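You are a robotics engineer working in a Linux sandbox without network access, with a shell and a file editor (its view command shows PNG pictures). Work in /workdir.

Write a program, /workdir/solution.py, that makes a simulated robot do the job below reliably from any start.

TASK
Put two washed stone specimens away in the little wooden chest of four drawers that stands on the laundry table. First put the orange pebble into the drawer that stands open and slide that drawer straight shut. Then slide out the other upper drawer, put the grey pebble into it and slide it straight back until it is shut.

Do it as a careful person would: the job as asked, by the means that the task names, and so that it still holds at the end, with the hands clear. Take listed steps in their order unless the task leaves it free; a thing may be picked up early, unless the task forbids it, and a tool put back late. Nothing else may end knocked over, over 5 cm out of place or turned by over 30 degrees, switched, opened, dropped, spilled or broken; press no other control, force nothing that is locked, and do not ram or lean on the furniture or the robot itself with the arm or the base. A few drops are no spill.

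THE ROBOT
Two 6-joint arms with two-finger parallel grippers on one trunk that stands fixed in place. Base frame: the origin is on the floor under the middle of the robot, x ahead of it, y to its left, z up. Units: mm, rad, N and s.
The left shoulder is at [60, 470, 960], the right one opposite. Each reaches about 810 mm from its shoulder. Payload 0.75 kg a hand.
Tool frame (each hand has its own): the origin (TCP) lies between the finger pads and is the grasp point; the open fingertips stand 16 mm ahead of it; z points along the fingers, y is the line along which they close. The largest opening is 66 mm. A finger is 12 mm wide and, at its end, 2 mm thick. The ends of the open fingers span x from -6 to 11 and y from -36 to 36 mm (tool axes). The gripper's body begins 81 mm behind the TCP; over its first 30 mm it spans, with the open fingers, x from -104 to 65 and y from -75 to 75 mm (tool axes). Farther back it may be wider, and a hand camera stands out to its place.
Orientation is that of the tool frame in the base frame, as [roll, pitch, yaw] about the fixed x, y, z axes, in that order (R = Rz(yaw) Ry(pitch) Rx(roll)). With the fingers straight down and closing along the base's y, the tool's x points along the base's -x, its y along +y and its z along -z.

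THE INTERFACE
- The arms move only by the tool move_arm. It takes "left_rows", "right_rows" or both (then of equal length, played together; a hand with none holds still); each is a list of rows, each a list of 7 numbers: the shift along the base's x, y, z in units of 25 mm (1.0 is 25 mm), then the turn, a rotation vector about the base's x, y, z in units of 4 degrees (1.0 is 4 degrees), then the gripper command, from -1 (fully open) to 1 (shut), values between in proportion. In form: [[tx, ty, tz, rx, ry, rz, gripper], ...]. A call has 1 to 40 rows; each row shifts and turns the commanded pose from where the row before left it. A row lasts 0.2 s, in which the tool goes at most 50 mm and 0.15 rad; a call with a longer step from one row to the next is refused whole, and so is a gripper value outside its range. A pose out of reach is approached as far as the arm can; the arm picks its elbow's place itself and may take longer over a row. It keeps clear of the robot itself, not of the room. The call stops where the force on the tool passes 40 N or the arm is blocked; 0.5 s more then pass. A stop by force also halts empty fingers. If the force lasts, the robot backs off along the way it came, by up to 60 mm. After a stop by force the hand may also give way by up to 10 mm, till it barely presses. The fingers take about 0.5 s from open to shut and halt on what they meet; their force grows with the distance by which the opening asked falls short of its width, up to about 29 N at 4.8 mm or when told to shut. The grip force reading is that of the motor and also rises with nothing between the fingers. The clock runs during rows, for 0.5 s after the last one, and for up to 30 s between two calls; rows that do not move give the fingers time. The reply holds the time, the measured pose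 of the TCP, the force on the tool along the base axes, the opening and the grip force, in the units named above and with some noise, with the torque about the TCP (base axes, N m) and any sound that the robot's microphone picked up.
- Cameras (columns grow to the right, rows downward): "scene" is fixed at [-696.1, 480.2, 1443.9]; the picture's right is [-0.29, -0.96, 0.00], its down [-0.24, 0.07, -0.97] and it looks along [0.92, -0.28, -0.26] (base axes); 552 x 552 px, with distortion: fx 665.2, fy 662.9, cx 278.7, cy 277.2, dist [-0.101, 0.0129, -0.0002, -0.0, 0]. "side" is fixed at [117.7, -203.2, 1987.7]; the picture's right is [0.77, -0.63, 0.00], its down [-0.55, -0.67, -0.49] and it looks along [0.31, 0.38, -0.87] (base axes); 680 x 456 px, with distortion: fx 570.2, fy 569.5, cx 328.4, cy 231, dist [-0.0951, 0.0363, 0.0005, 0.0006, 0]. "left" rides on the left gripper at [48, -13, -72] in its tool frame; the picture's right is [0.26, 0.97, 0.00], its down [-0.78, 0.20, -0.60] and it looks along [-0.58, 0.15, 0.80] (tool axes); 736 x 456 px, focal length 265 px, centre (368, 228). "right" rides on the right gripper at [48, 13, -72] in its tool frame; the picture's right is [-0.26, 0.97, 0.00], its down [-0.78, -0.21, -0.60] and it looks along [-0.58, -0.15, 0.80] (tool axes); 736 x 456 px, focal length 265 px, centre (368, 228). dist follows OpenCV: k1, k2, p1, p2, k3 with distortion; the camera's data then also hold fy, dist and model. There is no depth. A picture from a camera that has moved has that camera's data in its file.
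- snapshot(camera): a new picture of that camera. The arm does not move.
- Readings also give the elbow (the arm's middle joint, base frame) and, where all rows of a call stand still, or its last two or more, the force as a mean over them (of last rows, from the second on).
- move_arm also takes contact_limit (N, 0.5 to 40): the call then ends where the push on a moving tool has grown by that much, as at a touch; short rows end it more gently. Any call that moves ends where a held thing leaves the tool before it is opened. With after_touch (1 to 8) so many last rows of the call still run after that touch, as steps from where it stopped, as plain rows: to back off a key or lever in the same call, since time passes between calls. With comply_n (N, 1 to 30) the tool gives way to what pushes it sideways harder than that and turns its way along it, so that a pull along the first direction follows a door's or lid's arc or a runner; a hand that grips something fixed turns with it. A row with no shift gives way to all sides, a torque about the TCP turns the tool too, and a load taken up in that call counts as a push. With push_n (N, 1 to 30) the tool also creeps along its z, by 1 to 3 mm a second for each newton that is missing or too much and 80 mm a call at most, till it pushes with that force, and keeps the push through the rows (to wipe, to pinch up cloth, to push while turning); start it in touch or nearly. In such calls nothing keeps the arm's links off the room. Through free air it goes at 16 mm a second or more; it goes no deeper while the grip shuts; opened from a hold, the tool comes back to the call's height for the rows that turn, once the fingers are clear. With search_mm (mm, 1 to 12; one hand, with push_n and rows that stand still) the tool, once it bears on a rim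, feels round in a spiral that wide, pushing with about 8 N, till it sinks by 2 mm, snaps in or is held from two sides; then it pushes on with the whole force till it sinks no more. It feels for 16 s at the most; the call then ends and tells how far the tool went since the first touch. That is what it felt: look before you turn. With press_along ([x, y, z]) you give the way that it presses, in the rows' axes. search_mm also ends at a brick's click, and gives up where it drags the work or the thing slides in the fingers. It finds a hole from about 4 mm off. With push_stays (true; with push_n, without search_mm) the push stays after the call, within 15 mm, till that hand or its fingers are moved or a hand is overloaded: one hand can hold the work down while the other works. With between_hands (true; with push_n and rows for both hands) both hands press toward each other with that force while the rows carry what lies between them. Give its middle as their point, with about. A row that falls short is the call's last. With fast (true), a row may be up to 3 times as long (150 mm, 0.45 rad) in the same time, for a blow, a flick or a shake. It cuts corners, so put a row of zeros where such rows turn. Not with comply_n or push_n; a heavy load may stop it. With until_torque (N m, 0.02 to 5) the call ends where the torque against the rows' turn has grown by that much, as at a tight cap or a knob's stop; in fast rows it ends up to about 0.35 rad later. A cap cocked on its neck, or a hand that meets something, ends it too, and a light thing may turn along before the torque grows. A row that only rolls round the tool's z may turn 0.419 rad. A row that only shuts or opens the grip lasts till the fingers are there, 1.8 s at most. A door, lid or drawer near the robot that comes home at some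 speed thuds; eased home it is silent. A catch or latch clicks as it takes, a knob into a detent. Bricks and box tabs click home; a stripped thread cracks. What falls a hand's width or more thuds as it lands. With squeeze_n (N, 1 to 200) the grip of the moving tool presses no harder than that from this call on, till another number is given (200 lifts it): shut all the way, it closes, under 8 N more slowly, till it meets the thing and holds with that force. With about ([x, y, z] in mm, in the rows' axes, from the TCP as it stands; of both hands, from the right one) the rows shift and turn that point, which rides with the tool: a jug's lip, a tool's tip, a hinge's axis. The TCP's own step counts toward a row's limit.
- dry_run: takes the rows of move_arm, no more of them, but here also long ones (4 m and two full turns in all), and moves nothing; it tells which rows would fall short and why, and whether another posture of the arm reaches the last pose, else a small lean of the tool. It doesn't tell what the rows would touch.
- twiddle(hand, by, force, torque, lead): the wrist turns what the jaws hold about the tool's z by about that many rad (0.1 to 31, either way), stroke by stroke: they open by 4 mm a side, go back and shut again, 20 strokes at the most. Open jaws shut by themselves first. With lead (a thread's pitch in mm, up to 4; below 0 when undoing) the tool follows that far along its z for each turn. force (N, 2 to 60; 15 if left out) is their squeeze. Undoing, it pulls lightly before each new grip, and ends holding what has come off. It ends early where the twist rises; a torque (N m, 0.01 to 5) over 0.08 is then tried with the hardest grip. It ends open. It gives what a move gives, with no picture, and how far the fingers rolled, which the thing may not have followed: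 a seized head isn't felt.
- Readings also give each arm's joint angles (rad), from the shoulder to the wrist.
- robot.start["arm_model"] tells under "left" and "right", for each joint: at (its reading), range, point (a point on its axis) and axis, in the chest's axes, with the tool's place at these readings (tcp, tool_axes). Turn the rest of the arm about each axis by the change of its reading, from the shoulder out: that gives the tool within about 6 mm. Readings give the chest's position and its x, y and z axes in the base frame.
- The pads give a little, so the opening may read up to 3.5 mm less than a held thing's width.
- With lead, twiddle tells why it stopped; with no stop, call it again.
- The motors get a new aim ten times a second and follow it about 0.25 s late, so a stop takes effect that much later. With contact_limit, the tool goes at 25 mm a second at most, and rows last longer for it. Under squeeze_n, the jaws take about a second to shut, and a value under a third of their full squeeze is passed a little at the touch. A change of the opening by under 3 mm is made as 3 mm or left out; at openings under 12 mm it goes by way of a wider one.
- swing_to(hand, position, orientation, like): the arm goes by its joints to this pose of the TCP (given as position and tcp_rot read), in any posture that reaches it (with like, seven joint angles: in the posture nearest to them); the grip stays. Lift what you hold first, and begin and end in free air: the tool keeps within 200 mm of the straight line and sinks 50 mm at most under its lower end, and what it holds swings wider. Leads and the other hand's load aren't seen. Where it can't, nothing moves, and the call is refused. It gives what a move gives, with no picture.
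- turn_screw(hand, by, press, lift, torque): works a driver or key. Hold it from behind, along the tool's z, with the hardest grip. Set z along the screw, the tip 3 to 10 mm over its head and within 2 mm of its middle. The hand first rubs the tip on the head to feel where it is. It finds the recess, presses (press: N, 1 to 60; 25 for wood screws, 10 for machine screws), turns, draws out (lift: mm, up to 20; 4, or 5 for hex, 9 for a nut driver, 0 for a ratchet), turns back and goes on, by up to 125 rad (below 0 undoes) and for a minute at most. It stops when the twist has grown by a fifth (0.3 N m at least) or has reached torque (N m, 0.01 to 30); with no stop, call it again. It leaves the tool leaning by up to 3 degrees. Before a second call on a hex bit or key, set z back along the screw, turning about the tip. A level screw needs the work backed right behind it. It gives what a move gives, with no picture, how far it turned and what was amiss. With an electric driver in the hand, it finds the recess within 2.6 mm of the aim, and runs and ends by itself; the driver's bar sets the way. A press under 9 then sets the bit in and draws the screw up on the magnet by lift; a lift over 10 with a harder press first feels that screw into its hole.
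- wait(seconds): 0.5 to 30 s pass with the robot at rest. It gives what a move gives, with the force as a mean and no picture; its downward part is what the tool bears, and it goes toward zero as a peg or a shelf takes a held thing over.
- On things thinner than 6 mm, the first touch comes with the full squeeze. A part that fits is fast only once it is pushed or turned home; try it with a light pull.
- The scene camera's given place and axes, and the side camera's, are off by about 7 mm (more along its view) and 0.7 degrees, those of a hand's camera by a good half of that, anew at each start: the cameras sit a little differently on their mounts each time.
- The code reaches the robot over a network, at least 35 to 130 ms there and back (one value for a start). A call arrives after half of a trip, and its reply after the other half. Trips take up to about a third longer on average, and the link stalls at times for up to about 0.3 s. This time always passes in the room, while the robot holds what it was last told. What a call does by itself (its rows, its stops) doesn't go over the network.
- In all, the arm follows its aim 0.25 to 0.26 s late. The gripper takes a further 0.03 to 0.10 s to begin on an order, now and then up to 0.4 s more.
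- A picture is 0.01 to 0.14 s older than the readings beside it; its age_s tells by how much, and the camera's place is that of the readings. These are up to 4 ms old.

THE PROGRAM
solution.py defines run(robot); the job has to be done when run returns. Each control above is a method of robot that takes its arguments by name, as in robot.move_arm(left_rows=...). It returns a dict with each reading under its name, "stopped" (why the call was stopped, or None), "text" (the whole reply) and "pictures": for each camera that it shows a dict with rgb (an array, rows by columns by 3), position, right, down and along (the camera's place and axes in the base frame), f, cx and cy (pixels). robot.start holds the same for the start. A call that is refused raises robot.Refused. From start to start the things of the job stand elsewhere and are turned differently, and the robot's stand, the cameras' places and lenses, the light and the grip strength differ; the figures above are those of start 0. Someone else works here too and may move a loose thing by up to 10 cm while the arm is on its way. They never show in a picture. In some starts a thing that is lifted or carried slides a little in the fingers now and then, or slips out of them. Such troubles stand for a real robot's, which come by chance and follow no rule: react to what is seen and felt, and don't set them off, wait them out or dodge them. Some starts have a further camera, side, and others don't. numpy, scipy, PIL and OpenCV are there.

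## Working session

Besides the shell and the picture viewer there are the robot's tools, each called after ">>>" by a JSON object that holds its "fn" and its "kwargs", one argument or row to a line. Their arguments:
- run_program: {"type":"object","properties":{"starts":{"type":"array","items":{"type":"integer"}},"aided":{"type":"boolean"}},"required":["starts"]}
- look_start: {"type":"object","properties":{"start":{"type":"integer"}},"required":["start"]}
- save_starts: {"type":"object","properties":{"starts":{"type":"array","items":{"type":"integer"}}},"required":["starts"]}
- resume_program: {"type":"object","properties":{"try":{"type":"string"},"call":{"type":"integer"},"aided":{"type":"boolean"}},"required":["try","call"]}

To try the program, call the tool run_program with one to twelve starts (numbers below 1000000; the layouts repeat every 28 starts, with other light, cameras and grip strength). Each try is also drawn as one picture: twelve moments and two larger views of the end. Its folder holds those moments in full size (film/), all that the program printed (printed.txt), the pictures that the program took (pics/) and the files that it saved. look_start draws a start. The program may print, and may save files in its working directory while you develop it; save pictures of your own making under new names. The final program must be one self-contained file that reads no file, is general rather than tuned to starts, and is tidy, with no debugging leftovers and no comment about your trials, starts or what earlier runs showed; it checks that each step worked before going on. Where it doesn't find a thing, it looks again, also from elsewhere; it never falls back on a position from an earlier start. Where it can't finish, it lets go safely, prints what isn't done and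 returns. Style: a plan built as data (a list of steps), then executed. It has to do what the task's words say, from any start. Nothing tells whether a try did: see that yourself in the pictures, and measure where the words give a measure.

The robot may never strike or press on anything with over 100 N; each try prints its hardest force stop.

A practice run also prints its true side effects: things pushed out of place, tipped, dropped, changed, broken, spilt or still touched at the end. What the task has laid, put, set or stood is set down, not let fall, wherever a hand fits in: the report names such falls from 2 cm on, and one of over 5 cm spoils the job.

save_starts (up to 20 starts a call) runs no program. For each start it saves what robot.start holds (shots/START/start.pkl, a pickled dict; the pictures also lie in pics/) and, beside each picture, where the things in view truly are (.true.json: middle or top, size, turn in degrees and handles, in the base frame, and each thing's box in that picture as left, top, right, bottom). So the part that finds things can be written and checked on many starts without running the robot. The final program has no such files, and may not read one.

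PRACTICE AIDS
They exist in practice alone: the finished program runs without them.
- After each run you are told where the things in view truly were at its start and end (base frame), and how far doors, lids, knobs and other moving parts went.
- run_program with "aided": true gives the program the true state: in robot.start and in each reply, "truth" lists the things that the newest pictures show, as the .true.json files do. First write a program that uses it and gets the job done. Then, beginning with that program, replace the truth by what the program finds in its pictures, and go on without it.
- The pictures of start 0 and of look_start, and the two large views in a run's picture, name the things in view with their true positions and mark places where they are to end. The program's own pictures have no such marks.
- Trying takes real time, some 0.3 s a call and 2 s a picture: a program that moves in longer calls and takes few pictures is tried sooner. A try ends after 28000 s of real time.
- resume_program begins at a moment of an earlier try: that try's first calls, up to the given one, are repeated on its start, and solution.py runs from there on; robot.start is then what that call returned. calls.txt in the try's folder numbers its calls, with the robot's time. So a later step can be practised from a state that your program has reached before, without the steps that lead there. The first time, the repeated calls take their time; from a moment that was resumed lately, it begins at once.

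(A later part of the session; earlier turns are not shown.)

```bash
cd /workdir && wc -l src/*.py && cat src/50_finding.py && cat src/30_pictures.py
```

```text
   92 src/10_geometry.py
  107 src/20_model.py
  223 src/30_pictures.py
  158 src/40_estimate.py
  169 src/50_finding.py
   60 src/60_room.py
  165 src/70_arm.py
  183 src/80_planning.py
  504 src/90_job.py
 1661 total
# ------------------------------------------------------------------------------- finding the things

WORK_LOW, WORK_HIGH = np.array([150.0, -380.0]), np.array([740.0, 580.0])
CHEST_YAWS = (0.0, -0.35, 0.35)


def chest_guesses(views, estimate, count=3):
    """Places (x, y) on the table where the chest's shape best covers wood in the pictures."""
    places = corners(*(np.arange(low, high, 14) for low, high in zip(WORK_LOW + [150, 0], WORK_HIGH)),
                     [estimate.table])
    box = chest_parts((0, 0))[0].points
    filling = corners((10, 75), np.linspace(-100, 100, 6), np.linspace(12, 138, 4))
    scores = np.zeros((len(CHEST_YAWS), len(places)))
    for view, (index, yaw) in product(views, enumerate(CHEST_YAWS)):
        camera, turn, wood = estimate.camera(view), rotation(UP * yaw), view.wood * view.clear
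        local = camera.inner(places[:, None] + filling @ turn.T)
        outline = view.pixels(camera.inner(places[:, None] + box @ turn.T))
        low, high = outline.min(1), outline.max(1)
        area = 0.8 * (high - low).prod(1) + 1
        shared = area * (sample(wood, view.pixels(local)) * view.shows(local)).mean(1)
        (left, top), (right, bottom) = (np.clip(edge, 0, view.size).astype(int).T
                                        for edge in (low - (high - low) / 5, high + (high - low) / 5))
        sums = cv2.integral(wood)
        around = sums[bottom, right] - sums[top, right] - sums[bottom, left] + sums[top, left]
        scores[index] += (0.5 if view.hand else 1) * shared / (area + np.maximum(around - shared, 0))
    guesses, scores = [], scores.max(0)
    while len(guesses) < count and scores.max() > 0.15:
        best = places[scores.argmax()]
        guesses.append(best[:2])
        scores[np.linalg.norm(places - best, axis=1) < 120] = 0
    return guesses


def orange_tint(view):
    redness_of_wood = 0.44 * (1 - np.exp(-view.yellowness / 0.51))
    hue = ramp(view.redness - redness_of_wood, -0.04, 0.02)
    return ((view.redness + view.yellowness) / 0.6 * hue * ramp(view.yellowness, 0, 0.1)
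            * ramp(view.light, -2.2, -1.8))


def grey_tint(view):
    blueness = -view.redness - view.yellowness - 0.06 * view.light
    usable = (view.light > -1.6) & (np.abs(blueness) < 0.3) & (view.clear > 0)
    small = np.where(usable, 128 + 400 * blueness, 128).astype(np.uint8)[::4, ::4]
    ground = cv2.resize(cv2.medianBlur(small, 41).astype(np.float32), tuple(view.size))
    excess = np.clip(blueness - (ground - 128) / 400, -0.05, 1)
    return cv2.GaussianBlur(excess, (0, 0), 1.0) / 0.12 * (view.light > -1.8)


@dataclass(frozen=True)
class Pebble:
    name: str
    tint: object
    width: float
    height: float
    sure_score: float


ORANGE = Pebble("orange pebble", orange_tint, 34.5, 20.0, 0.58)
GREY = Pebble("grey pebble", grey_tint, 32.5, 28.0, 0.28)


class Stone(NamedTuple):
    """A pebble as an ellipsoid: its centre, and its squared half axes as a matrix."""
    centre: np.ndarray
    shape: np.ndarray

    def width(self, direction):
        return 2 * np.sqrt(direction @ self.shape @ direction)

    def points(self):
        directions = box_skin(-np.ones(3), np.ones(3), 0.7)
        directions /= np.linalg.norm(directions, axis=1, keepdims=True)
        return self.centre + directions @ np.linalg.cholesky(self.shape).T

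    def inside(self, pose):
        return Stone(pose.inner(self.centre), pose.R.T @ self.shape @ pose.R)


class Sighting(NamedTuple):
    stone: Stone
    score: float
    whole: bool
    eye: np.ndarray


def patches(mask, least=20):
    """Convex outlines of the patches of a mask."""
    mask = cv2.morphologyEx(mask.astype(np.uint8), cv2.MORPH_OPEN, np.ones((3, 3), np.uint8))
    outlines = cv2.findContours(mask, cv2.RETR_LIST, cv2.CHAIN_APPROX_SIMPLE)[0]
    return [cv2.convexHull(outline)[:, 0] for outline in outlines
            if -cv2.contourArea(outline, oriented=True) >= least]


def ellipsoid(view, camera, outline, level, pebble):
    """Centre and squared half axes (a matrix) of a lying pebble with its middle at a level."""
    rays = view.rays(outline) @ camera.R.T
    ray = unit(rays.mean(0))
    if ray[2] > -0.15:
        return None
    across = unit(np.cross(UP, ray) + 1e-9 * X_AXIS)
    basis = np.array([across, np.cross(ray, across)])
    distance = (level - camera.p[2]) / ray[2]
    moments = cv2.moments((rays @ basis.T / (rays @ ray)[:, None] * distance).astype(np.float32))
    if distance < 30 or moments["m00"] < 1:
        return None
    ray = ray * distance + np.array([moments["m10"], moments["m01"]]) @ basis / moments["m00"]
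    seen = 4 * np.array([[moments["mu20"], moments["mu11"]], [moments["mu11"], moments["mu02"]]]) / moments["m00"]
    unfold = np.linalg.inv(basis[:, :2])
    shape = np.diag([0, 0, pebble.height ** 2 / 4])
    squares, axes = np.linalg.eigh(unfold @ (seen - basis @ shape @ basis.T) @ unfold.T)
    shape[:2, :2] = axes * np.clip(squares, (0.45 * pebble.width) ** 2, (0.56 * pebble.width) ** 2) @ axes.T
    return camera.p + ray * (level - camera.p[2]) / ray[2], shape, seen, basis


def sightings(view, camera, pebble, floor):
    """What looks like this pebble lying on a floor at that height, the likeliest first."""
    tint, found = pebble.tint(view), []
    for outline in patches((tint > 0.45) & (view.clear > 0)):
        thing = ellipsoid(view, camera, outline, floor + pebble.height / 2, pebble)
        if thing is None or (thing[0][:2] < WORK_LOW).any() or (thing[0][:2] > WORK_HIGH).any():
            continue
        centre, shape, seen, basis = thing
        expected = basis @ np.diag([pebble.width, pebble.width, pebble.height]) ** 2 @ basis.T / 4
        ratios = np.sqrt(np.abs(np.linalg.eigvals(np.linalg.solve(expected, seen))))
        if ratios.min() < 0.35 or ratios.max() > 1.5:
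            continue
        body, halo, near = (np.zeros(tint.shape, np.uint8) for _ in range(3))
        for image, scale in ((body, 1), (near, 1.2), (halo, 1.7)):
            fill_hull(image, outline.mean(0) + (outline - outline.mean(0)) * scale)
        body, near, halo = body > 0, near > 0, (halo > near) & (view.clear > 0)
        if not halo.any():
            continue
        strength, ground = np.median(tint[body]), np.percentile(view.light[halo], 75)
        score = (np.exp(-2 * np.sum(np.log(ratios) ** 2) - np.log(max(strength, 0.01)) ** 2)
                 * np.mean(np.abs(tint[halo]) < 0.45) * np.mean(tint[body] > 0.45)
                 * ramp(ground, -1.6, -1.0) * ramp(ground - np.median(view.light[body]), 0.05, 0.25))
        whole = view.clear[near].min() > 0 and outline.min() > 2 and (outline < view.size - 3).all()
        found.append(Sighting(Stone(centre, shape), float(score), bool(whole), camera.p))
    return sorted(found, key=lambda sighting: -sighting.score)


def roundness(view, estimate, drawer):
    """The greatest share of a pebble-sized ring inside an open drawer that the picture shows as an edge."""
    front = DRAWER_FACE + DRAWER_WALL - estimate.openings[drawer]
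    xs, ys = np.arange(min(front, -20) + 2.5, -1), DRAWER_Y[drawer] + np.arange(-42, 43)
    camera = estimate.camera_at_chest(view)[0]
    local = camera.inner(corners(xs, ys, [DRAWER_RIM])).reshape(len(xs), len(ys), 3)
    light = cv2.GaussianBlur(sample(view.light, view.pixels(local)), (0, 0), 0.7)
    slopes = np.dstack(np.gradient(light)) * view.shows(local)[..., None]
    radii, angles, votes = np.arange(10, 17), np.linspace(0, 2 * np.pi, 20, endpoint=False), 0
    for cos, sin in zip(np.cos(angles), np.sin(angles)):
        edge = ramp(np.abs(slopes @ [cos, sin]) - 2 * np.abs(slopes @ [-sin, cos]), 0, 0.1)
        edge = np.pad(cv2.dilate(edge, np.ones((3, 3))), 20)
        votes += np.array([np.roll(edge, (round(r * cos), round(r * sin)), (0, 1)) for r in radii])
    return votes.max() / len(angles)


def clutter(view, camera, place, radius):
    """How uneven the table looks round a place; endlessly so if the picture does not show it."""
    across = np.linspace(-radius, radius, 21)
    local = camera.inner(place + corners(across, across, [0])).reshape(21, 21, 3)
    if view.shows(local).mean() < 0.95:
        return np.inf
    pixels = view.pixels(local)
    return sum(weight * np.abs(cv2.Laplacian(sample(image, pixels), -1)).mean()
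               for weight, image in ((1, view.light), (2, view.redness), (2, view.yellowness)))


# ------------------------------------------------------------------------------------ pictures


def ramp(values, low, high):
    return np.clip((values - low) / (high - low), 0, 1).astype(np.float32)


def sample(image, pixels):
    pixels = np.asarray(pixels, np.float32)
    return cv2.remap(image, pixels[..., 0], pixels[..., 1], cv2.INTER_LINEAR,
                     borderMode=cv2.BORDER_REPLICATE)


def fill_hull(image, pixels, value=1):
    cv2.fillConvexPoly(image, cv2.convexHull(np.clip(pixels, -9000, 9000).astype(np.int32)), value)


class View:
    """A picture without distortion, with its colours as log ratios against the pale surfaces."""

    def __init__(self, picture):
        rgb = picture["rgb"]
        self.focal = np.array([picture["f"], picture.get("fy", picture["f"])])
        self.centre = np.array([picture["cx"], picture["cy"]]) - 0.5
        if "dist" in picture:
            matrix = np.r_[np.c_[np.diag(self.focal), self.centre], [UP]]
            rgb = cv2.undistort(rgb, matrix, np.array(picture["dist"], float))
        axes = np.c_[picture["right"], picture["down"], picture["along"]]
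        self.camera = Pose(np.array(picture["position"], float), Rotation.from_matrix(axes).as_matrix())
        self.size = np.array(rgb.shape[1::-1])
        self.clear = np.ones(rgb.shape[:2], np.float32)
        self.hand = self.q = None

        red, self.green, self.blue = cv2.split(cv2.GaussianBlur(rgb.astype(np.float32), (0, 0), 0.7))
        r, g, b = np.log(red + 4), np.log(self.green + 4), np.log(self.blue + 4)
        light = (r + g + b) / 3
        pale = (light >= np.percentile(light, 65)) & (np.abs(r - b) <= max(0.5, np.percentile(np.abs(r - b), 20)))
        if not pale.any():
            pale = light >= np.median(light)
        self.redness, self.yellowness, self.light = (
            value - np.median(value[pale]) for value in (r - g, g - b, light))
        self.wood = (ramp(self.yellowness, 0.2, 0.4) * ramp(self.redness, -0.02, 0.06)
                     * ramp(self.light, -2.6, -2.3))

    def pixels(self, local):
        """Where points of the camera's own frame lie in the picture."""
        return local[..., :2] / np.maximum(local[..., 2:], 5) * self.focal + self.centre

    def rays(self, pixels):
        """Directions through pixels, in the camera's own frame."""
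        flat = (np.asarray(pixels, float) - self.centre) / self.focal
        return np.concatenate([flat, np.ones_like(flat[..., :1])], axis=-1)

    def shows(self, local, margin=4):
        """Whether points of the camera's own frame are in the picture and not hidden by the hand."""
        pixels = self.pixels(local)
        within = (local[..., 2] > 10) & ((pixels > margin) & (pixels < self.size - margin)).all(-1)
        column, row = np.moveaxis(np.where(within[..., None], pixels, 0).round().astype(int), -1, 0)
        return within & (self.clear[row, column] > 0.5)

    def hide(self, local, grow=4):
        """Mark the part of the picture that a convex body of the camera's own frame covers."""
        cover = np.zeros(self.clear.shape, np.uint8)
        fill_hull(cover, self.pixels(local))
        self.clear[cv2.dilate(cover, np.ones((2 * grow + 1, 2 * grow + 1), np.uint8)) > 0] = 0


class Across:
    """Samples of a picture on short lines across an expected edge, half a pixel apart."""

    SPARE = 8

    def __init__(self, pixels, normals, reach):
        steps = np.arange(-2 * reach - self.SPARE, 2 * reach + self.SPARE + 1) / 2
        self.offsets, self.reach = steps[self.SPARE:-self.SPARE], reach
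        lines = pixels[:, None] + normals[:, None] * steps[:, None]
        along = 1.2 * np.c_[-normals[:, 1], normals[:, 0]][:, None]
        self.lines = (lines - along, lines, lines + along)

    def read(self, image):
        """A function that gives the image's values so many pixels farther out."""
        values = sum(sample(image, points) for points in self.lines) / 3
        return lambda shift: values[:, self.SPARE + int(2 * shift):][:, :len(self.offsets)]

    def best(self, score, slope):
        """For each line, the offset of the steepest slope near the best score, and that score."""
        rows = np.arange(len(score))
        peak = (score * (1 - 0.4 * np.abs(self.offsets) / self.reach)).argmax(1)
        near = np.clip(peak[:, None] + np.arange(-3, 4), 0, len(self.offsets) - 1)
        weight = slope[rows[:, None], near]
        weight = np.maximum(weight - 0.6 * weight.max(1, keepdims=True), 0) + 1e-9
        return (self.offsets[near] * weight).sum(1) / weight.sum(1), score[rows, peak]


def rim(view, local, spacing):
    """Points along the outline of a convex body of the camera's frame.

    Gives the points, their outward normals in the picture, and the outline's corners there.
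    """
    pixels = view.pixels(local)
    order = cv2.convexHull(pixels.astype(np.float32), returnPoints=False)[:, 0]
    sides = np.roll(pixels[order], -1, 0) - pixels[order]
    lengths = np.linalg.norm(sides, axis=1) + 1e-9
    ends = np.r_[0, np.cumsum(lengths)]
    places = np.arange(0.5, ends[-1], max(spacing, ends[-1] / 400))
    side = np.searchsorted(ends, places) - 1
    part = ((places - ends[side]) / lengths[side])[:, None]
    first, second = local[order[side]], local[np.roll(order, -1)[side]]
    near, far = np.maximum(first[:, 2:], 5) * part, np.maximum(second[:, 2:], 5) * (1 - part)
    normals = np.c_[sides[side, 1], -sides[side, 0]] / lengths[side, None]
    return first + (second - first) * near / (near + far), normals, pixels[order]


def covered(outline, pixels, margin=0):
    sides = np.roll(outline, -1, 0) - outline
    normals = np.c_[sides[:, 1], -sides[:, 0]] / (np.linalg.norm(sides, axis=1)[:, None] + 1e-9)
    return (pixels @ normals.T - (outline * normals).sum(1) < margin).all(1)


def edge_errors(view, camera, points, normals, found):
    """How far found edges lie outside the points' pictures, and how the camera's pose moves those."""
    local = camera.inner(points)
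    slopes = normals * view.focal
    slopes = np.c_[slopes, -(slopes * local[:, :2]).sum(1) / local[:, 2]] / local[:, 2:] @ camera.R.T
    return found - (view.pixels(local) * normals).sum(1), np.c_[-slopes, np.cross(slopes, points - camera.p)]


def edge_weights(errors, reach):
    return 1 / (1 + (errors / max(0.7, reach / 5)) ** 2) ** 2 / max(1.5, reach / 2) ** 2


def fit_mount(view, opening, nominal):
    """The hand camera's pose on the tool, from the dark fingers in its picture, and how well they match."""
    return max((refine_mount(view, opening, nominal, nominal.shifted(shift)) for shift in corners(*[(-8, 0, 8)] * 3)),
               key=lambda fit: fit[1])


def refine_mount(view, opening, nominal, mount):
    stiffness = 1 / np.array([6, 6, 6, 0.005, 0.005, 0.005]) ** 2
    for reach in (30, 20, 12, 8, 5, 3, 3):
        local, normals = (np.concatenate(both) for both in zip(
            *(rim(view, mount.inner(finger_wedge(side, opening, 41)), 6)[:2] for side in (1, -1))))
        keep = view.shows(local) & (mount.outer(local)[:, 2] > FINGERTIP - 40)
        points, normals, pixels = mount.outer(local[keep]), normals[keep], view.pixels(local[keep])
        across = Across(pixels, normals, reach)
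        green = across.read(view.green)
        slope = green(1) - green(-1)
        offset, score = across.best(slope / (green(-3) + 15), slope)
        for _ in range(3):
            errors, jacobian = edge_errors(view, mount, points, normals, (pixels * normals).sum(1) + offset)
            weighted = jacobian.T * (score > 0.5) * edge_weights(errors, reach) * 2
            mount = mount.nudged(np.linalg.solve(weighted @ jacobian + np.diag(stiffness),
                                                 weighted @ errors - stiffness * nominal.change_to(mount)))
    return mount, np.mean((score > 0.5) & (np.abs(errors) < 1))


class Edges(NamedTuple):
    """The chest's outline as a camera should see it, and where the picture has an edge near it."""
    points: np.ndarray
    normals: np.ndarray
    drawer: np.ndarray
    found: np.ndarray
    sure: np.ndarray
    faint: np.ndarray


def chest_edges(view, camera, openings, reach):
    """Seek the outline of the wood, and of the knobs if reach is short; camera is in the chest's frame."""
    parts = chest_parts(openings)
    rims = [rim(view, camera.inner(part.points), 2.5 if part.is_knob else 5) for part in parts]
    pieces = []
    for part, (local, normals, own) in zip(parts, rims):
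        pixels, keep = view.pixels(local), view.shows(local)
        on_wood = np.zeros(len(local), bool)
        for other, (_, _, outline) in zip(parts, rims):
            if outline is own or (part.is_knob and other.is_knob):
                continue
            if not part.is_knob:
                keep &= ~covered(outline, pixels, 2)
                continue
            on_wood |= covered(outline, pixels)
            if other.drawer not in (-1, part.drawer):
                keep &= ~covered(outline, pixels, 3)
        if reach > 8 or camera.p[0] > part.points[:, 0].max() - 5:
            keep &= ~on_wood
        pieces.append((local[keep], normals[keep], on_wood[keep], np.full(keep.sum(), part.drawer)))
    local, normals, on_wood, drawer = (np.concatenate(column) for column in zip(*pieces))
    if len(local) < 10:
        return None
    pixels = view.pixels(local)
    across = Across(pixels, normals, reach)
    wood, blue, red, yellow, clear = (across.read(image) for image in (
        view.wood, view.blue, view.redness, view.yellowness, view.clear))
    warmer = np.maximum(yellow(-3.5) + red(-3.5), yellow(-2) + red(-2)) - yellow(2.5) - red(2.5)
    brown = np.maximum(np.maximum(wood(-3.5), wood(-2)) * (1 - wood(2.5)),
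                       ramp(warmer, 0.2, 0.4) * (1 - ramp(yellow(2.5), 0.3, 0.5)))
    border = (blue(1) - blue(-1)) / (blue(3) + 20) * brown
    knob = 2.5 * (red(-1) - red(1)) * (red(-2.5) - red(2.5) > 0.05) * wood(2.5)
    offset, score = across.best(np.where(on_wood[:, None], knob, border) * (clear(0) > 0.9),
                                np.where(on_wood[:, None], red(-1) - red(1), blue(1) - blue(-1)))
    found = (pixels * normals).sum(1) + offset
    return Edges(camera.outer(local), normals, drawer, found, score > 0.13, on_wood)


def turn_onto_wood(view, camera, openings, reach):
    """The small turn of the camera that best lays the chest's shape on the wood in the picture."""
    coarse = 4
    width, height = view.size // coarse
    shape = np.zeros((height, width), np.float32)
    for part in chest_parts(openings):
        if not part.is_knob:
            fill_hull(shape, view.pixels(camera.inner(part.points)) / coarse)
    if shape.sum() < 5:
        return np.zeros(3)
    margin = int(reach * view.focal[0] / coarse) + 1
    wood = cv2.resize((view.wood - 0.45) * view.clear, (width, height), interpolation=cv2.INTER_AREA)
    match = cv2.matchTemplate(np.pad(wood, margin), 2 * shape - cv2.dilate(shape, np.ones((9, 9), np.uint8)),
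                              cv2.TM_CCORR)
    shift = (np.array(cv2.minMaxLoc(match)[3]) - margin) * coarse
    middle = np.argwhere(shape > 0).mean(0)[::-1] * coarse
    return camera.R @ np.cross(unit(view.rays(middle + shift)), unit(view.rays(middle)))
```

```bash
cd /workdir && cat dev/t44.py && cat dev/build.py && diff -r src dev/src_017
```

```text
from dv import *
import dataclasses
np.set_printoptions(precision=2)
D=pickle.load(open('grey.pkl','rb'))
def mk(gain,k=0.06,clip=250):
    def f(view):
        blueness=-view.redness-view.yellowness-k*view.light
        exposed=view.top<clip
        usable=exposed&(view.light>-1.6)&(np.abs(blueness)<0.3)&(view.clear>0)
        blueness=blueness-(np.median(blueness[usable]) if usable.any() else 0)
        small=np.where(usable,np.clip(128+400*blueness,0,255),128).astype(np.uint8)[::4,::4]
        ground=cv2.resize(cv2.medianBlur(small,41).astype(np.float32),tuple(view.size))
        excess=np.clip(blueness-(ground-128)/400,-0.05,1)*exposed
        return cv2.GaussianBlur(excess.astype(np.float32),(0,0),1.0)/0.12*(view.light>-1.8)*gain
    return f
VAR={'old':grey_tint,'clip':mk(1),'clip1.6':mk(1.6),'k.1':mk(1,.1),'k.1 1.5':mk(1.5,.1)}
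res={k:[] for k in VAR};fal={k:[] for k in VAR}
for run,state,centre,items in D:
    E=Estimate();E.state=state
    for c,h,p,cl,cam,before in items:
        v=View(p);v.clear=np.unpackbits(cl)[:v.clear.size].reshape(v.clear.shape).astype(np.float32);cam=Pose(*cam)
        v.top=cv2.GaussianBlur(p['rgb'].max(2).astype(np.float32),(0,0),.7)
        loc=cam.inner(Stone(centre,np.diag([22,22,16.])**2).points())
        vis=before and h=='left' and c and np.linalg.norm(cam.p-centre)<300 and v.shows(loc).all() and chest_clearance(E,np.linspace(cam.p,centre,100))>20
        if not before: continue
        for k,f in VAR.items():
            S=[s for s in sightings(v,cam,dataclasses.replace(GREY,tint=f),E.table) if chest_clearance(E,np.linspace(cam.p,s.stone.centre,100))>1]
            t=[s for s in S if np.linalg.norm(s.stone.centre-centre)<(25 if vis else 60)]
            if vis: res[k].append((t[0].score,np.linalg.norm(t[0].stone.centre-centre),np.linalg.norm(cam.p-centre)) if t else (0,0,np.linalg.norm(cam.p-centre)))
            fal[k]+=[(round(s.score,2),run[9:],c,h[0],s.stone.centre[:2].round(),'NEAR'*int(s.whole and np.linalg.norm(cam.p-s.stone.centre)<380)) for s in S if not any(s is x for x in t) and s.score>.1]
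pickle.dump((res,fal),open('t44.pkl','wb'))
for k in VAR:
    r=np.array(res[k]);far=r[:,2]>185
    print(k,'far',far.sum(),np.percentile(r[far,0],[0,3,10,50]),'near',np.percentile(r[~far,0],[0,3,10,50]),'err',np.percentile(r[:,1],[50,90,100]),'false>.2',sum(x[0]>.2 for x in fal[k]),'\n   ',sorted([x for x in fal[k] if x[-1]],key=lambda x:-x[0])[:4])
import glob,sys
src=''.join(open(f).read() for f in sorted(glob.glob('/workdir/src/*.py'))).rstrip()+'\n'
open('/workdir/dev/prog.py','w').write(src)
if len(sys.argv)>1:
    tail=''.join('\n\n'+open(f'/workdir/dev/{n}.py').read() for n in sys.argv[1:] if n!='final')
    open('/workdir/solution.py','w').write(src+tail)
diff -r src/50_finding.py dev/src_017/50_finding.py
35,36c35
<     redness_of_wood = 0.44 * (1 - np.exp(-view.yellowness / 0.51))
<     hue = ramp(view.redness - redness_of_wood, -0.04, 0.02)
---
>     hue = 1 - ramp(view.yellowness - view.redness, 0.15, 0.3)
59c58
< ORANGE = Pebble("orange pebble", orange_tint, 34.5, 20.0, 0.58)
---
> ORANGE = Pebble("orange pebble", orange_tint, 34.5, 20.0, 0.55)
84d82
<     eye: np.ndarray
139c137
<         found.append(Sighting(Stone(centre, shape), float(score), bool(whole), camera.p))
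---
>         found.append(Sighting(Stone(centre, shape), float(score), bool(whole)))
diff -r src/70_arm.py dev/src_017/70_arm.py
118,119c118
<             miss = (self.goal - self.q) * (turned > 0.002)
<             miss /= max(1, np.abs(miss).max() / 0.015)
---
>             miss = np.clip(self.goal - self.q, -0.015, 0.015) * (turned > 0.002)
146d144
<             self.learned[:] = 0
diff -r src/90_job.py dev/src_017/90_job.py
8c8
< WELL_SHUT, BARELY_SHUT, NEARLY_SHUT, BARELY_OPEN, WELL_OPEN, OVERTRAVEL = 0.2, 2.0, 5.0, 42.0, 51.0, 4.5
---
> WELL_SHUT, BARELY_SHUT, BARELY_OPEN, WELL_OPEN, OVERTRAVEL = 0.2, 2.0, 42.0, 51.0, 4.5
11c11
< PULLING_LEAN, PUSHING_LEAN, MOST_LEAN, PRESS = 16.0, 20.0, 30.0, 40.0
---
> LEAN, PRESS = 16.0, 40.0
65c65
<             hints += sightings(view, self.estimate.camera(view), pebble, self.estimate.table)
---
>             hints += sightings(view, self.estimate.camera(view), pebble, self.estimate.table)[:3]
129,132d128
<     def clear_of_chest(self, sighting):
<         """Whether the line of sight misses the chest, parts of which may look like a pebble."""
<         return chest_clearance(self.estimate, np.linspace(sighting.eye, sighting.stone.centre, 200)) > 1
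< 
136c132
<             hints = [hint for hint in self.hints[pebble] if hint.score > 0.2 and self.clear_of_chest(hint)]
---
>             hints = [hint for hint in self.hints[pebble] if hint.score > 0.2]
150,152c146,150
<         for sighting in sightings(view, self.estimate.camera(view), pebble, self.estimate.table):
<             near = np.linalg.norm(sighting.stone.centre - sighting.eye) < 380
<             if sighting.score > least_score and sighting.whole and near and self.clear_of_chest(sighting):
---
>         camera = self.estimate.camera(view)
>         for sighting in sightings(view, camera, pebble, self.estimate.table):
>             sight = np.linspace(camera.p, sighting.stone.centre, 100)
>             if (sighting.score > least_score and sighting.whole and np.linalg.norm(sight[-1] - sight[0]) < 380
>                     and chest_clearance(self.estimate, sight) > 1):
256c254
<                 self.hints[pebble] = [Sighting(arm.load.inside(pose.inverse()), 1.0, True, pose.p)]
---
>                 self.hints[pebble] = [Sighting(arm.load.inside(pose.inverse()), 1.0, True)]
353,356c351,352
<             opening = self.estimate.openings[drawer] + part
<             easing_home = part < -1 and opening < NEARLY_SHUT
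<             pose = knob_pose(self.estimate.chest, drawer, opening, axes).shifted(-lean * UP)
<             arm.glide(pose, step=1 if easing_home else 3, free=False)
---
>             pose = knob_pose(self.estimate.chest, drawer, self.estimate.openings[drawer] + part, axes)
>             arm.glide(pose.shifted(-lean * UP), step=3, free=False)
374c370
<         lean, stride = PULLING_LEAN if goal else PUSHING_LEAN, TRIAL_STRIDE
---
>         lean, stride = LEAN, TRIAL_STRIDE
381,382d376
<             if not goal and opening < NEARLY_SHUT:
<                 lean = MOST_LEAN
388c382
<                 lean, stride = min(1.3 * lean, MOST_LEAN), TRIAL_STRIDE
---
>                 lean, stride = min(1.3 * lean, 2 * LEAN), TRIAL_STRIDE
```

```bash
cd /workdir && cat src/90_job.py
```

```text
# -------------------------------------------------------------------------------------- the job

SURVEY = ((0.6, 0.9, 320), (0.85, 0.5, 250), (0.45, 0.7, 260))
CHEST_SEARCH = [(600, y) for y in (100, -150, 350)]
PEBBLE_SEARCH = [(x, y) for y in (100, -100, 300, -280) for x in (330, 520)]
ONE_DRAWER_OPEN = [(0, DRAWER_TRAVEL), (DRAWER_TRAVEL, 0), (0, 35), (35, 0)]
SCOUTING_LIMIT = 400.0
WELL_SHUT, BARELY_SHUT, NEARLY_SHUT, BARELY_OPEN, WELL_OPEN, OVERTRAVEL = 0.2, 2.0, 5.0, 42.0, 51.0, 4.5
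TRIAL_STRIDE, DRAG_LIMIT, TIPPING = 15.0, 28.0, 2.5
PUSHING_DIP, PULLING_DIP = np.radians([6, 14])
PULLING_LEAN, PUSHING_LEAN, MOST_LEAN, PRESS = 16.0, 20.0, 30.0, 40.0
EASY_FALL, FALL_LIMIT = 45.0, 54.0


class Job:
    """The steps of the job. Each checks its result and raises Trouble if it failed; it may then be repeated."""

    def __init__(self, robot):
        self.robot, self.estimate = robot, Estimate()
        self.arms = [Arm(robot, hand, self.estimate) for hand in SIDES]
        self.scout = self.arms[0]
        self.hints = {ORANGE: [], GREY: []}
        self.lifted, self.released, self.doubted = set(), set(), np.zeros(3)
        self.drawers, self.dragged = {}, 0.0
        for arm in self.arms:
            self.note(arm.view(robot.start["pictures"][arm.hand]))

    # Moving about

    def other(self, arm):
        return self.arms[1 - self.arms.index(arm)]

    def travel(self, arm, pose):
        end, lead_in = arm.joints(pose), []
        if arm.parked:
            turned_in = np.r_[max(arm.q[0], REST_WAIST), arm.q[1] - 0.1, arm.q[2:]]
            lead_in = [turned_in, rest_posture(max(end[0], REST_WAIST))]
            arm.parked = False
        arm.sweep(*lead_in, *plan_route(arm, self.other(arm), (lead_in or [arm.q])[-1], end))
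        if np.abs(arm.q - end).max() > 0.05:
            arm.align()
            arm.sweep(*plan_route(arm, self.other(arm), arm.q, end))

    def park(self, arm):
        if not arm.parked:
            if arm.load is None:
                arm.set_opening(FULL_OPENING)
            drawn_in = rest_posture(max(arm.q[0], REST_WAIST))
            arm.sweep(*plan_route(arm, self.other(arm), arm.q, drawn_in), rest_posture(REST_WAIST))
            arm.parked = True

    def engage(self, arm):
        """Have the other arm make way for this one, whose errors are then measured on the chest."""
        self.park(self.other(arm))
        if not arm.calibrated:
            views = self.survey(arm, self.estimate.chest.p)
            arm.calibrated = self.estimate.absorb(views) or self.lock_chest(views, [self.estimate.openings])
        if not arm.calibrated:
            self.find_chest(arm, [self.estimate.openings])

    # Looking

    def note(self, view):
        for pebble, hints in self.hints.items():
            hints += sightings(view, self.estimate.camera(view), pebble, self.estimate.table)
        return view

    def look(self, arm):
        return self.note(arm.view())

    def look_from(self, arm, target, tilt, heading, distance, roll=0.0):
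        pose = viewpoint(arm, self.other(arm), target, tilt, heading, distance, roll)
        if pose is None:
            return None
        self.travel(arm, pose)
        return self.look(arm)

    def look_down_on(self, arm, place, distance, roll=0.0):
        return self.look_from(arm, place, 0.15, arm.bearing(place), distance, roll)

    def overlook(self, arm, drawer):
        """Go to where the hand's camera sees a drawer and the chest from above."""
        front = self.estimate.chest.outer([-30, DRAWER_Y[drawer] / 2, 100])
        lookout = viewpoint(arm, self.other(arm), front, 0.6, 0.6 * arm.bearing(front), 230)
        if lookout:
            self.travel(arm, lookout)

    def fixed_views(self):
        return [self.note(View(self.robot.snapshot(camera=name)["pictures"][name]))
                for name in self.robot.start["pictures"] if name not in SIDES]

    def survey(self, arm, place):
        """Pictures from three sides of a chest that stands about there."""
        target = np.r_[place[:2], self.estimate.table + 80]
        views = [self.look_from(arm, target, tilt, share * arm.bearing(target), distance)
                 for tilt, share, distance in SURVEY]
        return [view for view in views if view]

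    def lock_chest(self, views, states):
        """Match the chest afresh, wherever the pictures show it."""
        rivals = [self.estimate.supposing((*place, yaw), state)
                  for place, yaw, state in product(chest_guesses(views, self.estimate, 2), CHEST_YAWS, states)]
        return len(views) > 1 and bool(rivals) and self.estimate.absorb(views, rivals)

    def find_chest(self, arm, states):
        for place in chest_guesses(self.fixed_views(), self.estimate) + CHEST_SEARCH:
            self.estimate.put_chest(*place, 0)
            if self.lock_chest(self.survey(arm, place), states):
                arm.calibrated = True
                return
        raise Trouble("the chest was not found")

    def check_chest(self, arm):
        """Bring the chest's place up to date, from where the hand is or else by looking from all round."""
        pose, expected = arm.pose, self.estimate.chest.p
        if self.estimate.absorb([self.look(arm)]):
            return
        self.estimate.loosen_chest(6)
        if not self.estimate.absorb(self.survey(arm, expected)):
            self.find_chest(arm, [self.estimate.openings, (0, 0)] + ONE_DRAWER_OPEN)
        if np.linalg.norm(self.estimate.chest.p - expected) > 8:
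            raise Trouble("the chest is not where it was")
        self.travel(arm, pose)

    def forget(self, pebble, place):
        self.hints[pebble] = [hint for hint in self.hints[pebble]
                              if np.linalg.norm(hint.stone.centre - place) > 50]

    def clear_of_chest(self, sighting):
        """Whether the line of sight misses the chest, parts of which may look like a pebble."""
        return chest_clearance(self.estimate, np.linspace(sighting.eye, sighting.stone.centre, 200)) > 1

    def leads(self, pebble, count):
        """Places where the pictures so far suggest that a pebble lies, the likeliest first."""
        for _ in range(count):
            hints = [hint for hint in self.hints[pebble] if hint.score > 0.2 and self.clear_of_chest(hint)]
            if hints:
                yield max(hints, key=lambda hint: hint.score).stone.centre

    def places_to_search(self, pebble):
        yield from self.leads(pebble, 2)
        self.fixed_views()
        yield from self.leads(pebble, 3)
        for x, y in PEBBLE_SEARCH:
            yield np.array([x, y, self.estimate.table])
            yield from self.leads(pebble, 1)

    def spot(self, view, pebble, least_score):
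        """The pebble on the table, if a hand's picture shows all of it from near by."""
        for sighting in sightings(view, self.estimate.camera(view), pebble, self.estimate.table):
            near = np.linalg.norm(sighting.stone.centre - sighting.eye) < 380
            if sighting.score > least_score and sighting.whole and near and self.clear_of_chest(sighting):
                return sighting
        return None

    def find_pebble(self, pebble):
        """Look where the pebble seems to be, then all over the table."""
        self.engage(self.scout)
        self.scout.set_opening(FULL_OPENING)
        for place in self.places_to_search(pebble):
            self.forget(pebble, place)
            view = self.look_down_on(self.scout, np.minimum(place, [np.inf, SCOUTING_LIMIT, np.inf]), 210)
            sighting = view and self.spot(view, pebble, pebble.sure_score)
            if sighting:
                return sighting
            self.forget(pebble, place)
        raise Missing(f"the {pebble.name} was not found")

    def is_filled(self, arm, drawer):
        """Whether a pebble shows in an open drawer, with the hand's camera on one side or another."""
        arm.set_opening(FULL_OPENING)
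        floor = self.estimate.chest.outer([-22, DRAWER_Y[drawer], DRAWER_FLOOR + 15])
        for roll in (2.4, 1.6, 0):
            view = self.look_down_on(arm, floor, 170, roll * SIDES[arm.hand])
            if view and self.estimate.absorb([view]) and roundness(view, self.estimate, drawer) > 0.8:
                return True
        return False

    # Handling the pebbles

    def holder(self):
        return next((arm for arm in self.arms if arm.load), None)

    def grasp_for(self, arm, pebble, stone):
        grasp = plan_grasp(arm, stone, self.estimate)
        if grasp is None:
            raise Trouble(f"the {arm.hand} hand cannot get at the {pebble.name}")
        return grasp

    def close_in(self, arm, pebble, sighting):
        """Bring the hand over a pebble, looking at it anew on the way; gives the pebble and the grasp.

        If it does not show from so near, it is sought again, and then trusted if it lies where it lay.
        """
        stone = sighting.stone
        trusted = np.linalg.norm(self.doubted - stone.centre) < 10
        arm.set_opening(PEBBLE_OPENING)
        for distance in (80, 45):
            grasp = self.grasp_for(arm, pebble, stone)
            self.travel(arm, backed(grasp, distance))
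            self.forget(pebble, stone.centre)
            nearer = self.spot(self.look(arm), pebble, 0.1)
            if nearer and np.linalg.norm(nearer.stone.centre - stone.centre) < 25:
                if nearer.score > 0.7 * sighting.score:
                    stone = Stone(nearer.stone.centre, stone.shape)
            elif not trusted:
                self.doubted = sighting.stone.centre
                self.hints[pebble].append(sighting._replace(score=0.3))
                raise Trouble(f"the {pebble.name} is no longer seen where it lay")
        return stone, holding(pebble_hold(pebble.height), stone.centre, grasp.R)

    def pick(self, pebble, sighting, takers):
        """Take a pebble up, with one of these arms if they get at it."""
        arm = next((arm for arm in takers + self.arms if plan_grasp(arm, sighting.stone, self.estimate)), takers[0])
        self.engage(arm)
        stone, grasp = self.close_in(arm, pebble, sighting)
        self.hints[pebble] = [sighting]
        self.lifted.add(pebble)
        self.released.discard(pebble)
        try:
            arm.glide(backed(grasp, 25), backed(grasp, 3), step=6)
            arm.settle(grasp)
            arm.open_to(0)
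            if abs(arm.opening - pebble.width) > 8:
                arm.open_to(PEBBLE_OPENING)
                raise Trouble(f"the fingers have no proper hold on the {pebble.name}")
            arm.load, arm.taken_at = stone.inside(grasp), grasp
        finally:
            arm.back_out(way_up(grasp))
        if arm.load is None:
            raise Trouble(f"the {pebble.name} slipped out")

    def let_go(self, arm, play):
        arm.load = None
        arm.open_to(arm.opening + play)

    def set_down(self, arm, pose):
        self.travel(arm, way_up(pose)[-1])
        try:
            arm.glide(*way_up(pose)[-2::-1], step=5)
            self.let_go(arm, 20)
        finally:
            arm.back_out(way_up(pose))

    def move_aside(self, arm, pebble, takers):
        """Lay a held pebble on a bare part of the table, well off the chest, where these arms get at it."""
        middle = np.array([360, 50, self.estimate.table])
        view = self.look_down_on(arm, middle, 300)
        if view is None:
            raise Trouble("the table cannot be looked at")
        places = middle + corners(range(-90, 91, 30), range(-180, 181, 30), [0])
        roughness = [clutter(view, self.estimate.camera(view), place, 45) for place in places]
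        for place in places[np.argsort(roughness)[:np.isfinite(roughness).sum() // 2]]:
            pose = plan_laying(arm, place)
            if pose and any(plan_grasp(taker, arm.load.inside(pose.inverse()), self.estimate) for taker in takers):
                self.hints[pebble] = [Sighting(arm.load.inside(pose.inverse()), 1.0, True, pose.p)]
                return self.set_down(arm, pose)
        raise Trouble(f"there is no bare place for the {pebble.name}")

    def within_grasp(self, sighting, drawer, opening):
        """Whether a hand would get at a pebble with a drawer open by so much."""
        scene = self.estimate.copy()
        scene.put_drawer(drawer, opening)
        return any(plan_grasp(arm, sighting.stone, scene) for arm in self.arms)

    def fetch(self, pebble, which):
        """Get a pebble into a hand that reaches well down into its drawer; gives that arm."""
        drawer = self.drawers[which]
        typical = Stone(pebble_hold(pebble.height), np.diag([pebble.width, pebble.width, pebble.height]) ** 2 / 4)
        falls = {arm: plan_descent(arm, typical, drawer)[0] for arm in self.arms}
        placers = [arm for arm in self.arms if falls[arm] <= max(EASY_FALL, min(falls.values()))]
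        if not self.holder():
            sighting = self.find_pebble(pebble)
            opening = self.estimate.openings[drawer]
            if not self.within_grasp(sighting, drawer, opening) and self.within_grasp(sighting, drawer, 0):
                self.shut(which)
                raise Trouble(f"the {pebble.name} lies under the drawer, which has to be out of the way first")
            self.pick(pebble, sighting, placers)
        if self.holder() not in placers:
            self.move_aside(self.holder(), pebble, placers)
            self.pick(pebble, self.find_pebble(pebble), placers)
        return self.holder()

    def way_into(self, arm, drawer):
        self.check_chest(arm)
        fall, way = plan_descent(arm, arm.load, drawer)
        if fall > FALL_LIMIT:
            self.set_down(arm, arm.taken_at)
            raise Trouble("the hand does not get far enough into the drawer")
        return way

    def lower_into(self, arm, drawer):
        self.overlook(arm, drawer)
        self.travel(arm, self.way_into(arm, drawer)[0])
        way = self.way_into(arm, drawer)
        arm.settle(way[0])
        try:
            arm.follow([arm.joints(pose) for pose in way[1::2] + way[-1:]], free=False)
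            if arm.pose.p[2] - way[-1].p[2] < 12:
                self.let_go(arm, RELEASE_PLAY)
        finally:
            arm.back_out(way[::-2] + way[:1])
        if arm.load:
            self.set_down(arm, arm.taken_at)
            raise Trouble("the hand was held up on its way into the drawer")

    # Handling the drawers

    def knob_grip(self, drawer, dip):
        """An arm that reaches a drawer's knob, and its tool axes."""
        for arm in self.arms:
            axes = plan_knob(arm, drawer, dip)
            if axes is not None:
                self.engage(arm)
                return arm, axes
        raise Trouble("no hand reaches the knob")

    def measure_drawer(self, arm, drawer, knob):
        """Find how far a drawer is open now that its knob was left at a place, and how the chest has moved."""
        before, openings = self.estimate.copy(), np.linspace(0, DRAWER_TRAVEL, 12)
        places = [before.chest.outer(knob_middle(drawer, opening)) for opening in openings]
        rivals = [before.slid(drawer, opening, place) for opening, place in zip(openings, places)]
        rivals += [before.slid(drawer, opening, knob) for opening, place in zip(openings, places)
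                   if 5 < np.linalg.norm(place - knob) < 25]
        self.overlook(arm, drawer)
        if not self.estimate.absorb([self.look(arm)], rivals):
            self.find_chest(arm, [rival.openings for rival in rivals[:len(openings):2]])
        self.dragged += before.chest.inner(self.estimate.chest.p)[0]

    @contextmanager
    def knob_held(self, arm, axes, drawer):
        def at_knob(distance):
            return knob_pose(self.estimate.chest, drawer, self.estimate.openings[drawer] + distance, axes)

        arm.set_opening(KNOB_OPENING)
        self.travel(arm, at_knob(50).shifted(10 * UP))
        self.check_chest(arm)
        try:
            arm.glide(at_knob(25), at_knob(0), step=6)
            arm.settle(at_knob(0))
            arm.open_to(0)
            yield
        finally:
            relaxed, outward = arm.pose.shifted((at_knob(0).p - arm.pose.p) * UP), -self.estimate.chest.R[:, 0]
            arm.glide(relaxed, free=False)
            arm.open_to(KNOB_OPENING)
            arm.back_out([relaxed, relaxed.shifted(25 * outward), relaxed.shifted(45 * outward + 8 * UP)])
            self.measure_drawer(arm, drawer, relaxed.outer(KNOB_HOLD))

    def move_knob(self, arm, axes, drawer, way, lean):
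        """Move a knob so far out or in, bearing down by aiming so far below it; tells if the chest stayed upright."""
        def aim_at(part):
            opening = self.estimate.openings[drawer] + part
            easing_home = part < -1 and opening < NEARLY_SHUT
            pose = knob_pose(self.estimate.chest, drawer, opening, axes).shifted(-lean * UP)
            arm.glide(pose, step=1 if easing_home else 3, free=False)
            return self.estimate.chest.R.T @ (taken.p - arm.pose.p)

        with self.knob_held(arm, axes, drawer):
            taken, lag = arm.pose, 0.0
            parts = np.r_[np.sign(way), np.linspace(0, way, int(abs(way) / 8) + 2)[1:]]
            for last, part in zip(np.r_[0, parts], parts):
                if not KNOB_RADIUS < arm.opening < 3 * KNOB_RADIUS:
                    raise Trouble("the fingers do not hold the knob")
                gone, _, sunk = aim_at(part + lag)
                if way > 0 and sunk > TIPPING:
                    aim_at(last - sunk)
                    return False
                lag = np.clip(part + lag - gone, -4, 4)
        return True

    def slide(self, arm, axes, drawer, goal):
        """Move a drawer toward an opening: a short way first, to see that the light chest stays where it is."""
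        lean, stride = PULLING_LEAN if goal else PUSHING_LEAN, TRIAL_STRIDE
        for _ in range(7):
            opening = self.estimate.openings[drawer]
            arrived = opening > WELL_OPEN if goal else opening < WELL_SHUT
            if arrived or self.dragged * np.sign(opening - goal) > DRAG_LIMIT:
                return
            way = np.clip((goal or -OVERTRAVEL) - opening, -stride, stride)
            if not goal and opening < NEARLY_SHUT:
                lean = MOST_LEAN
            if not self.move_knob(arm, axes, drawer, way, lean):
                lean, stride = 0.8 * lean, TRIAL_STRIDE
            elif not goal and opening < BARELY_SHUT:
                return
            elif (self.estimate.openings[drawer] - opening) / np.clip(goal - opening, -stride, stride) < 0.6:
                lean, stride = min(1.3 * lean, MOST_LEAN), TRIAL_STRIDE
            else:
                stride = DRAWER_TRAVEL

    @contextmanager
    def chest_steadied(self, helper, drawer):
        """Have a hand press on the chest's top, if it gets there."""
        if plan_press(helper, drawer):
            self.engage(helper)
            self.overlook(helper, 1 - drawer)
            self.check_chest(helper)
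        pose = plan_press(helper, drawer)
        if pose is None:
            self.park(helper)
            yield
            return
        above = backed(pose, 25).shifted(30 * UP)
        helper.set_opening(0)
        self.travel(helper, above)
        try:
            helper.glide(pose.shifted(12 * UP), pose.shifted(3 * UP), step=5)
            helper.send(line(helper.command, helper.command.shifted(-PRESS * UP), 4))
            yield
        finally:
            helper.back_out([pose, pose.shifted(12 * UP), above])

    # The steps

    def survey_chest(self):
        self.find_chest(self.scout, ONE_DRAWER_OPEN)
        first = int(np.argmax(self.estimate.openings))
        self.drawers = {"open": first, "other": 1 - first}

    def stow(self, pebble, which):
        drawer = self.drawers[which]
        if self.estimate.openings[drawer] < BARELY_OPEN:
            self.make_room(pebble, which)
            self.slide_out(which)
        try:
            arm = self.fetch(pebble, which)
        except Missing:
            if pebble in self.lifted and self.is_filled(self.scout, drawer):
                return
            if pebble not in self.released:
                raise
            print(f"The {pebble.name} was let go in the drawer; it shows neither there nor on the table.")
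            return
        self.lower_into(arm, drawer)
        self.released.add(pebble)
        if not self.is_filled(arm, drawer):
            raise Trouble(f"the {pebble.name} is not seen in the drawer")

    def make_room(self, pebble, which):
        """Move a pebble aside if no hand would get at it with that drawer out."""
        if not self.holder():
            sighting = self.find_pebble(pebble)
            if self.within_grasp(sighting, self.drawers[which], DRAWER_TRAVEL + 15):
                return
            self.pick(pebble, sighting, self.arms)
        self.move_aside(self.holder(), pebble, [self.holder()])

    def shut(self, which):
        drawer = self.drawers[which]
        self.slide(*self.knob_grip(drawer, PUSHING_DIP), drawer, 0)
        if self.estimate.openings[drawer] > BARELY_SHUT:
            raise Trouble("the drawer does not shut")

    def slide_out(self, which):
        drawer = self.drawers[which]
        arm, axes = self.knob_grip(drawer, PULLING_DIP)
        with self.chest_steadied(self.other(arm), drawer):
            self.slide(arm, axes, drawer, DRAWER_TRAVEL)
        if self.estimate.openings[drawer] < BARELY_OPEN:
            raise Trouble("the drawer does not slide out")

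    def rest(self):
        for arm in self.arms:
            if arm.load:
                self.set_down(arm, arm.taken_at)
            self.park(arm)


PLAN = [
    ("find the chest and its open drawer", Job.survey_chest, ()),
    ("put the orange pebble into the open drawer", Job.stow, (ORANGE, "open")),
    ("slide that drawer shut", Job.shut, ("open",)),
    ("see that the grey pebble is out of the other drawer's way", Job.make_room, (GREY, "other")),
    ("slide out the other upper drawer", Job.slide_out, ("other",)),
    ("put the grey pebble into it", Job.stow, (GREY, "other")),
    ("slide it shut", Job.shut, ("other",)),
    ("take the hands clear", Job.rest, ()),
]
ATTEMPTS = 7


def carry_out(job, name, step, arguments):
    """Repeat a step till it works, a few times at most; tells whether it did."""
    for _ in range(ATTEMPTS):
        try:
            step(job, *arguments)
            return True
        except (Trouble, job.robot.Refused) as trouble:
            print(f"{name}: {trouble}")
            for arm in job.arms:
                arm.command = None
    return False


def run(robot):
    job = Job(robot)
    for index, entry in enumerate(PLAN):
        if not carry_out(job, *entry):
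            undone = PLAN[index:-1] if carry_out(job, *PLAN[-1]) else PLAN[index:]
            if undone:
                print("Not done: " + "; ".join(name for name, _, _ in undone))
                return
    print("Done: both pebbles are in their drawers, and the drawers are shut.")
```

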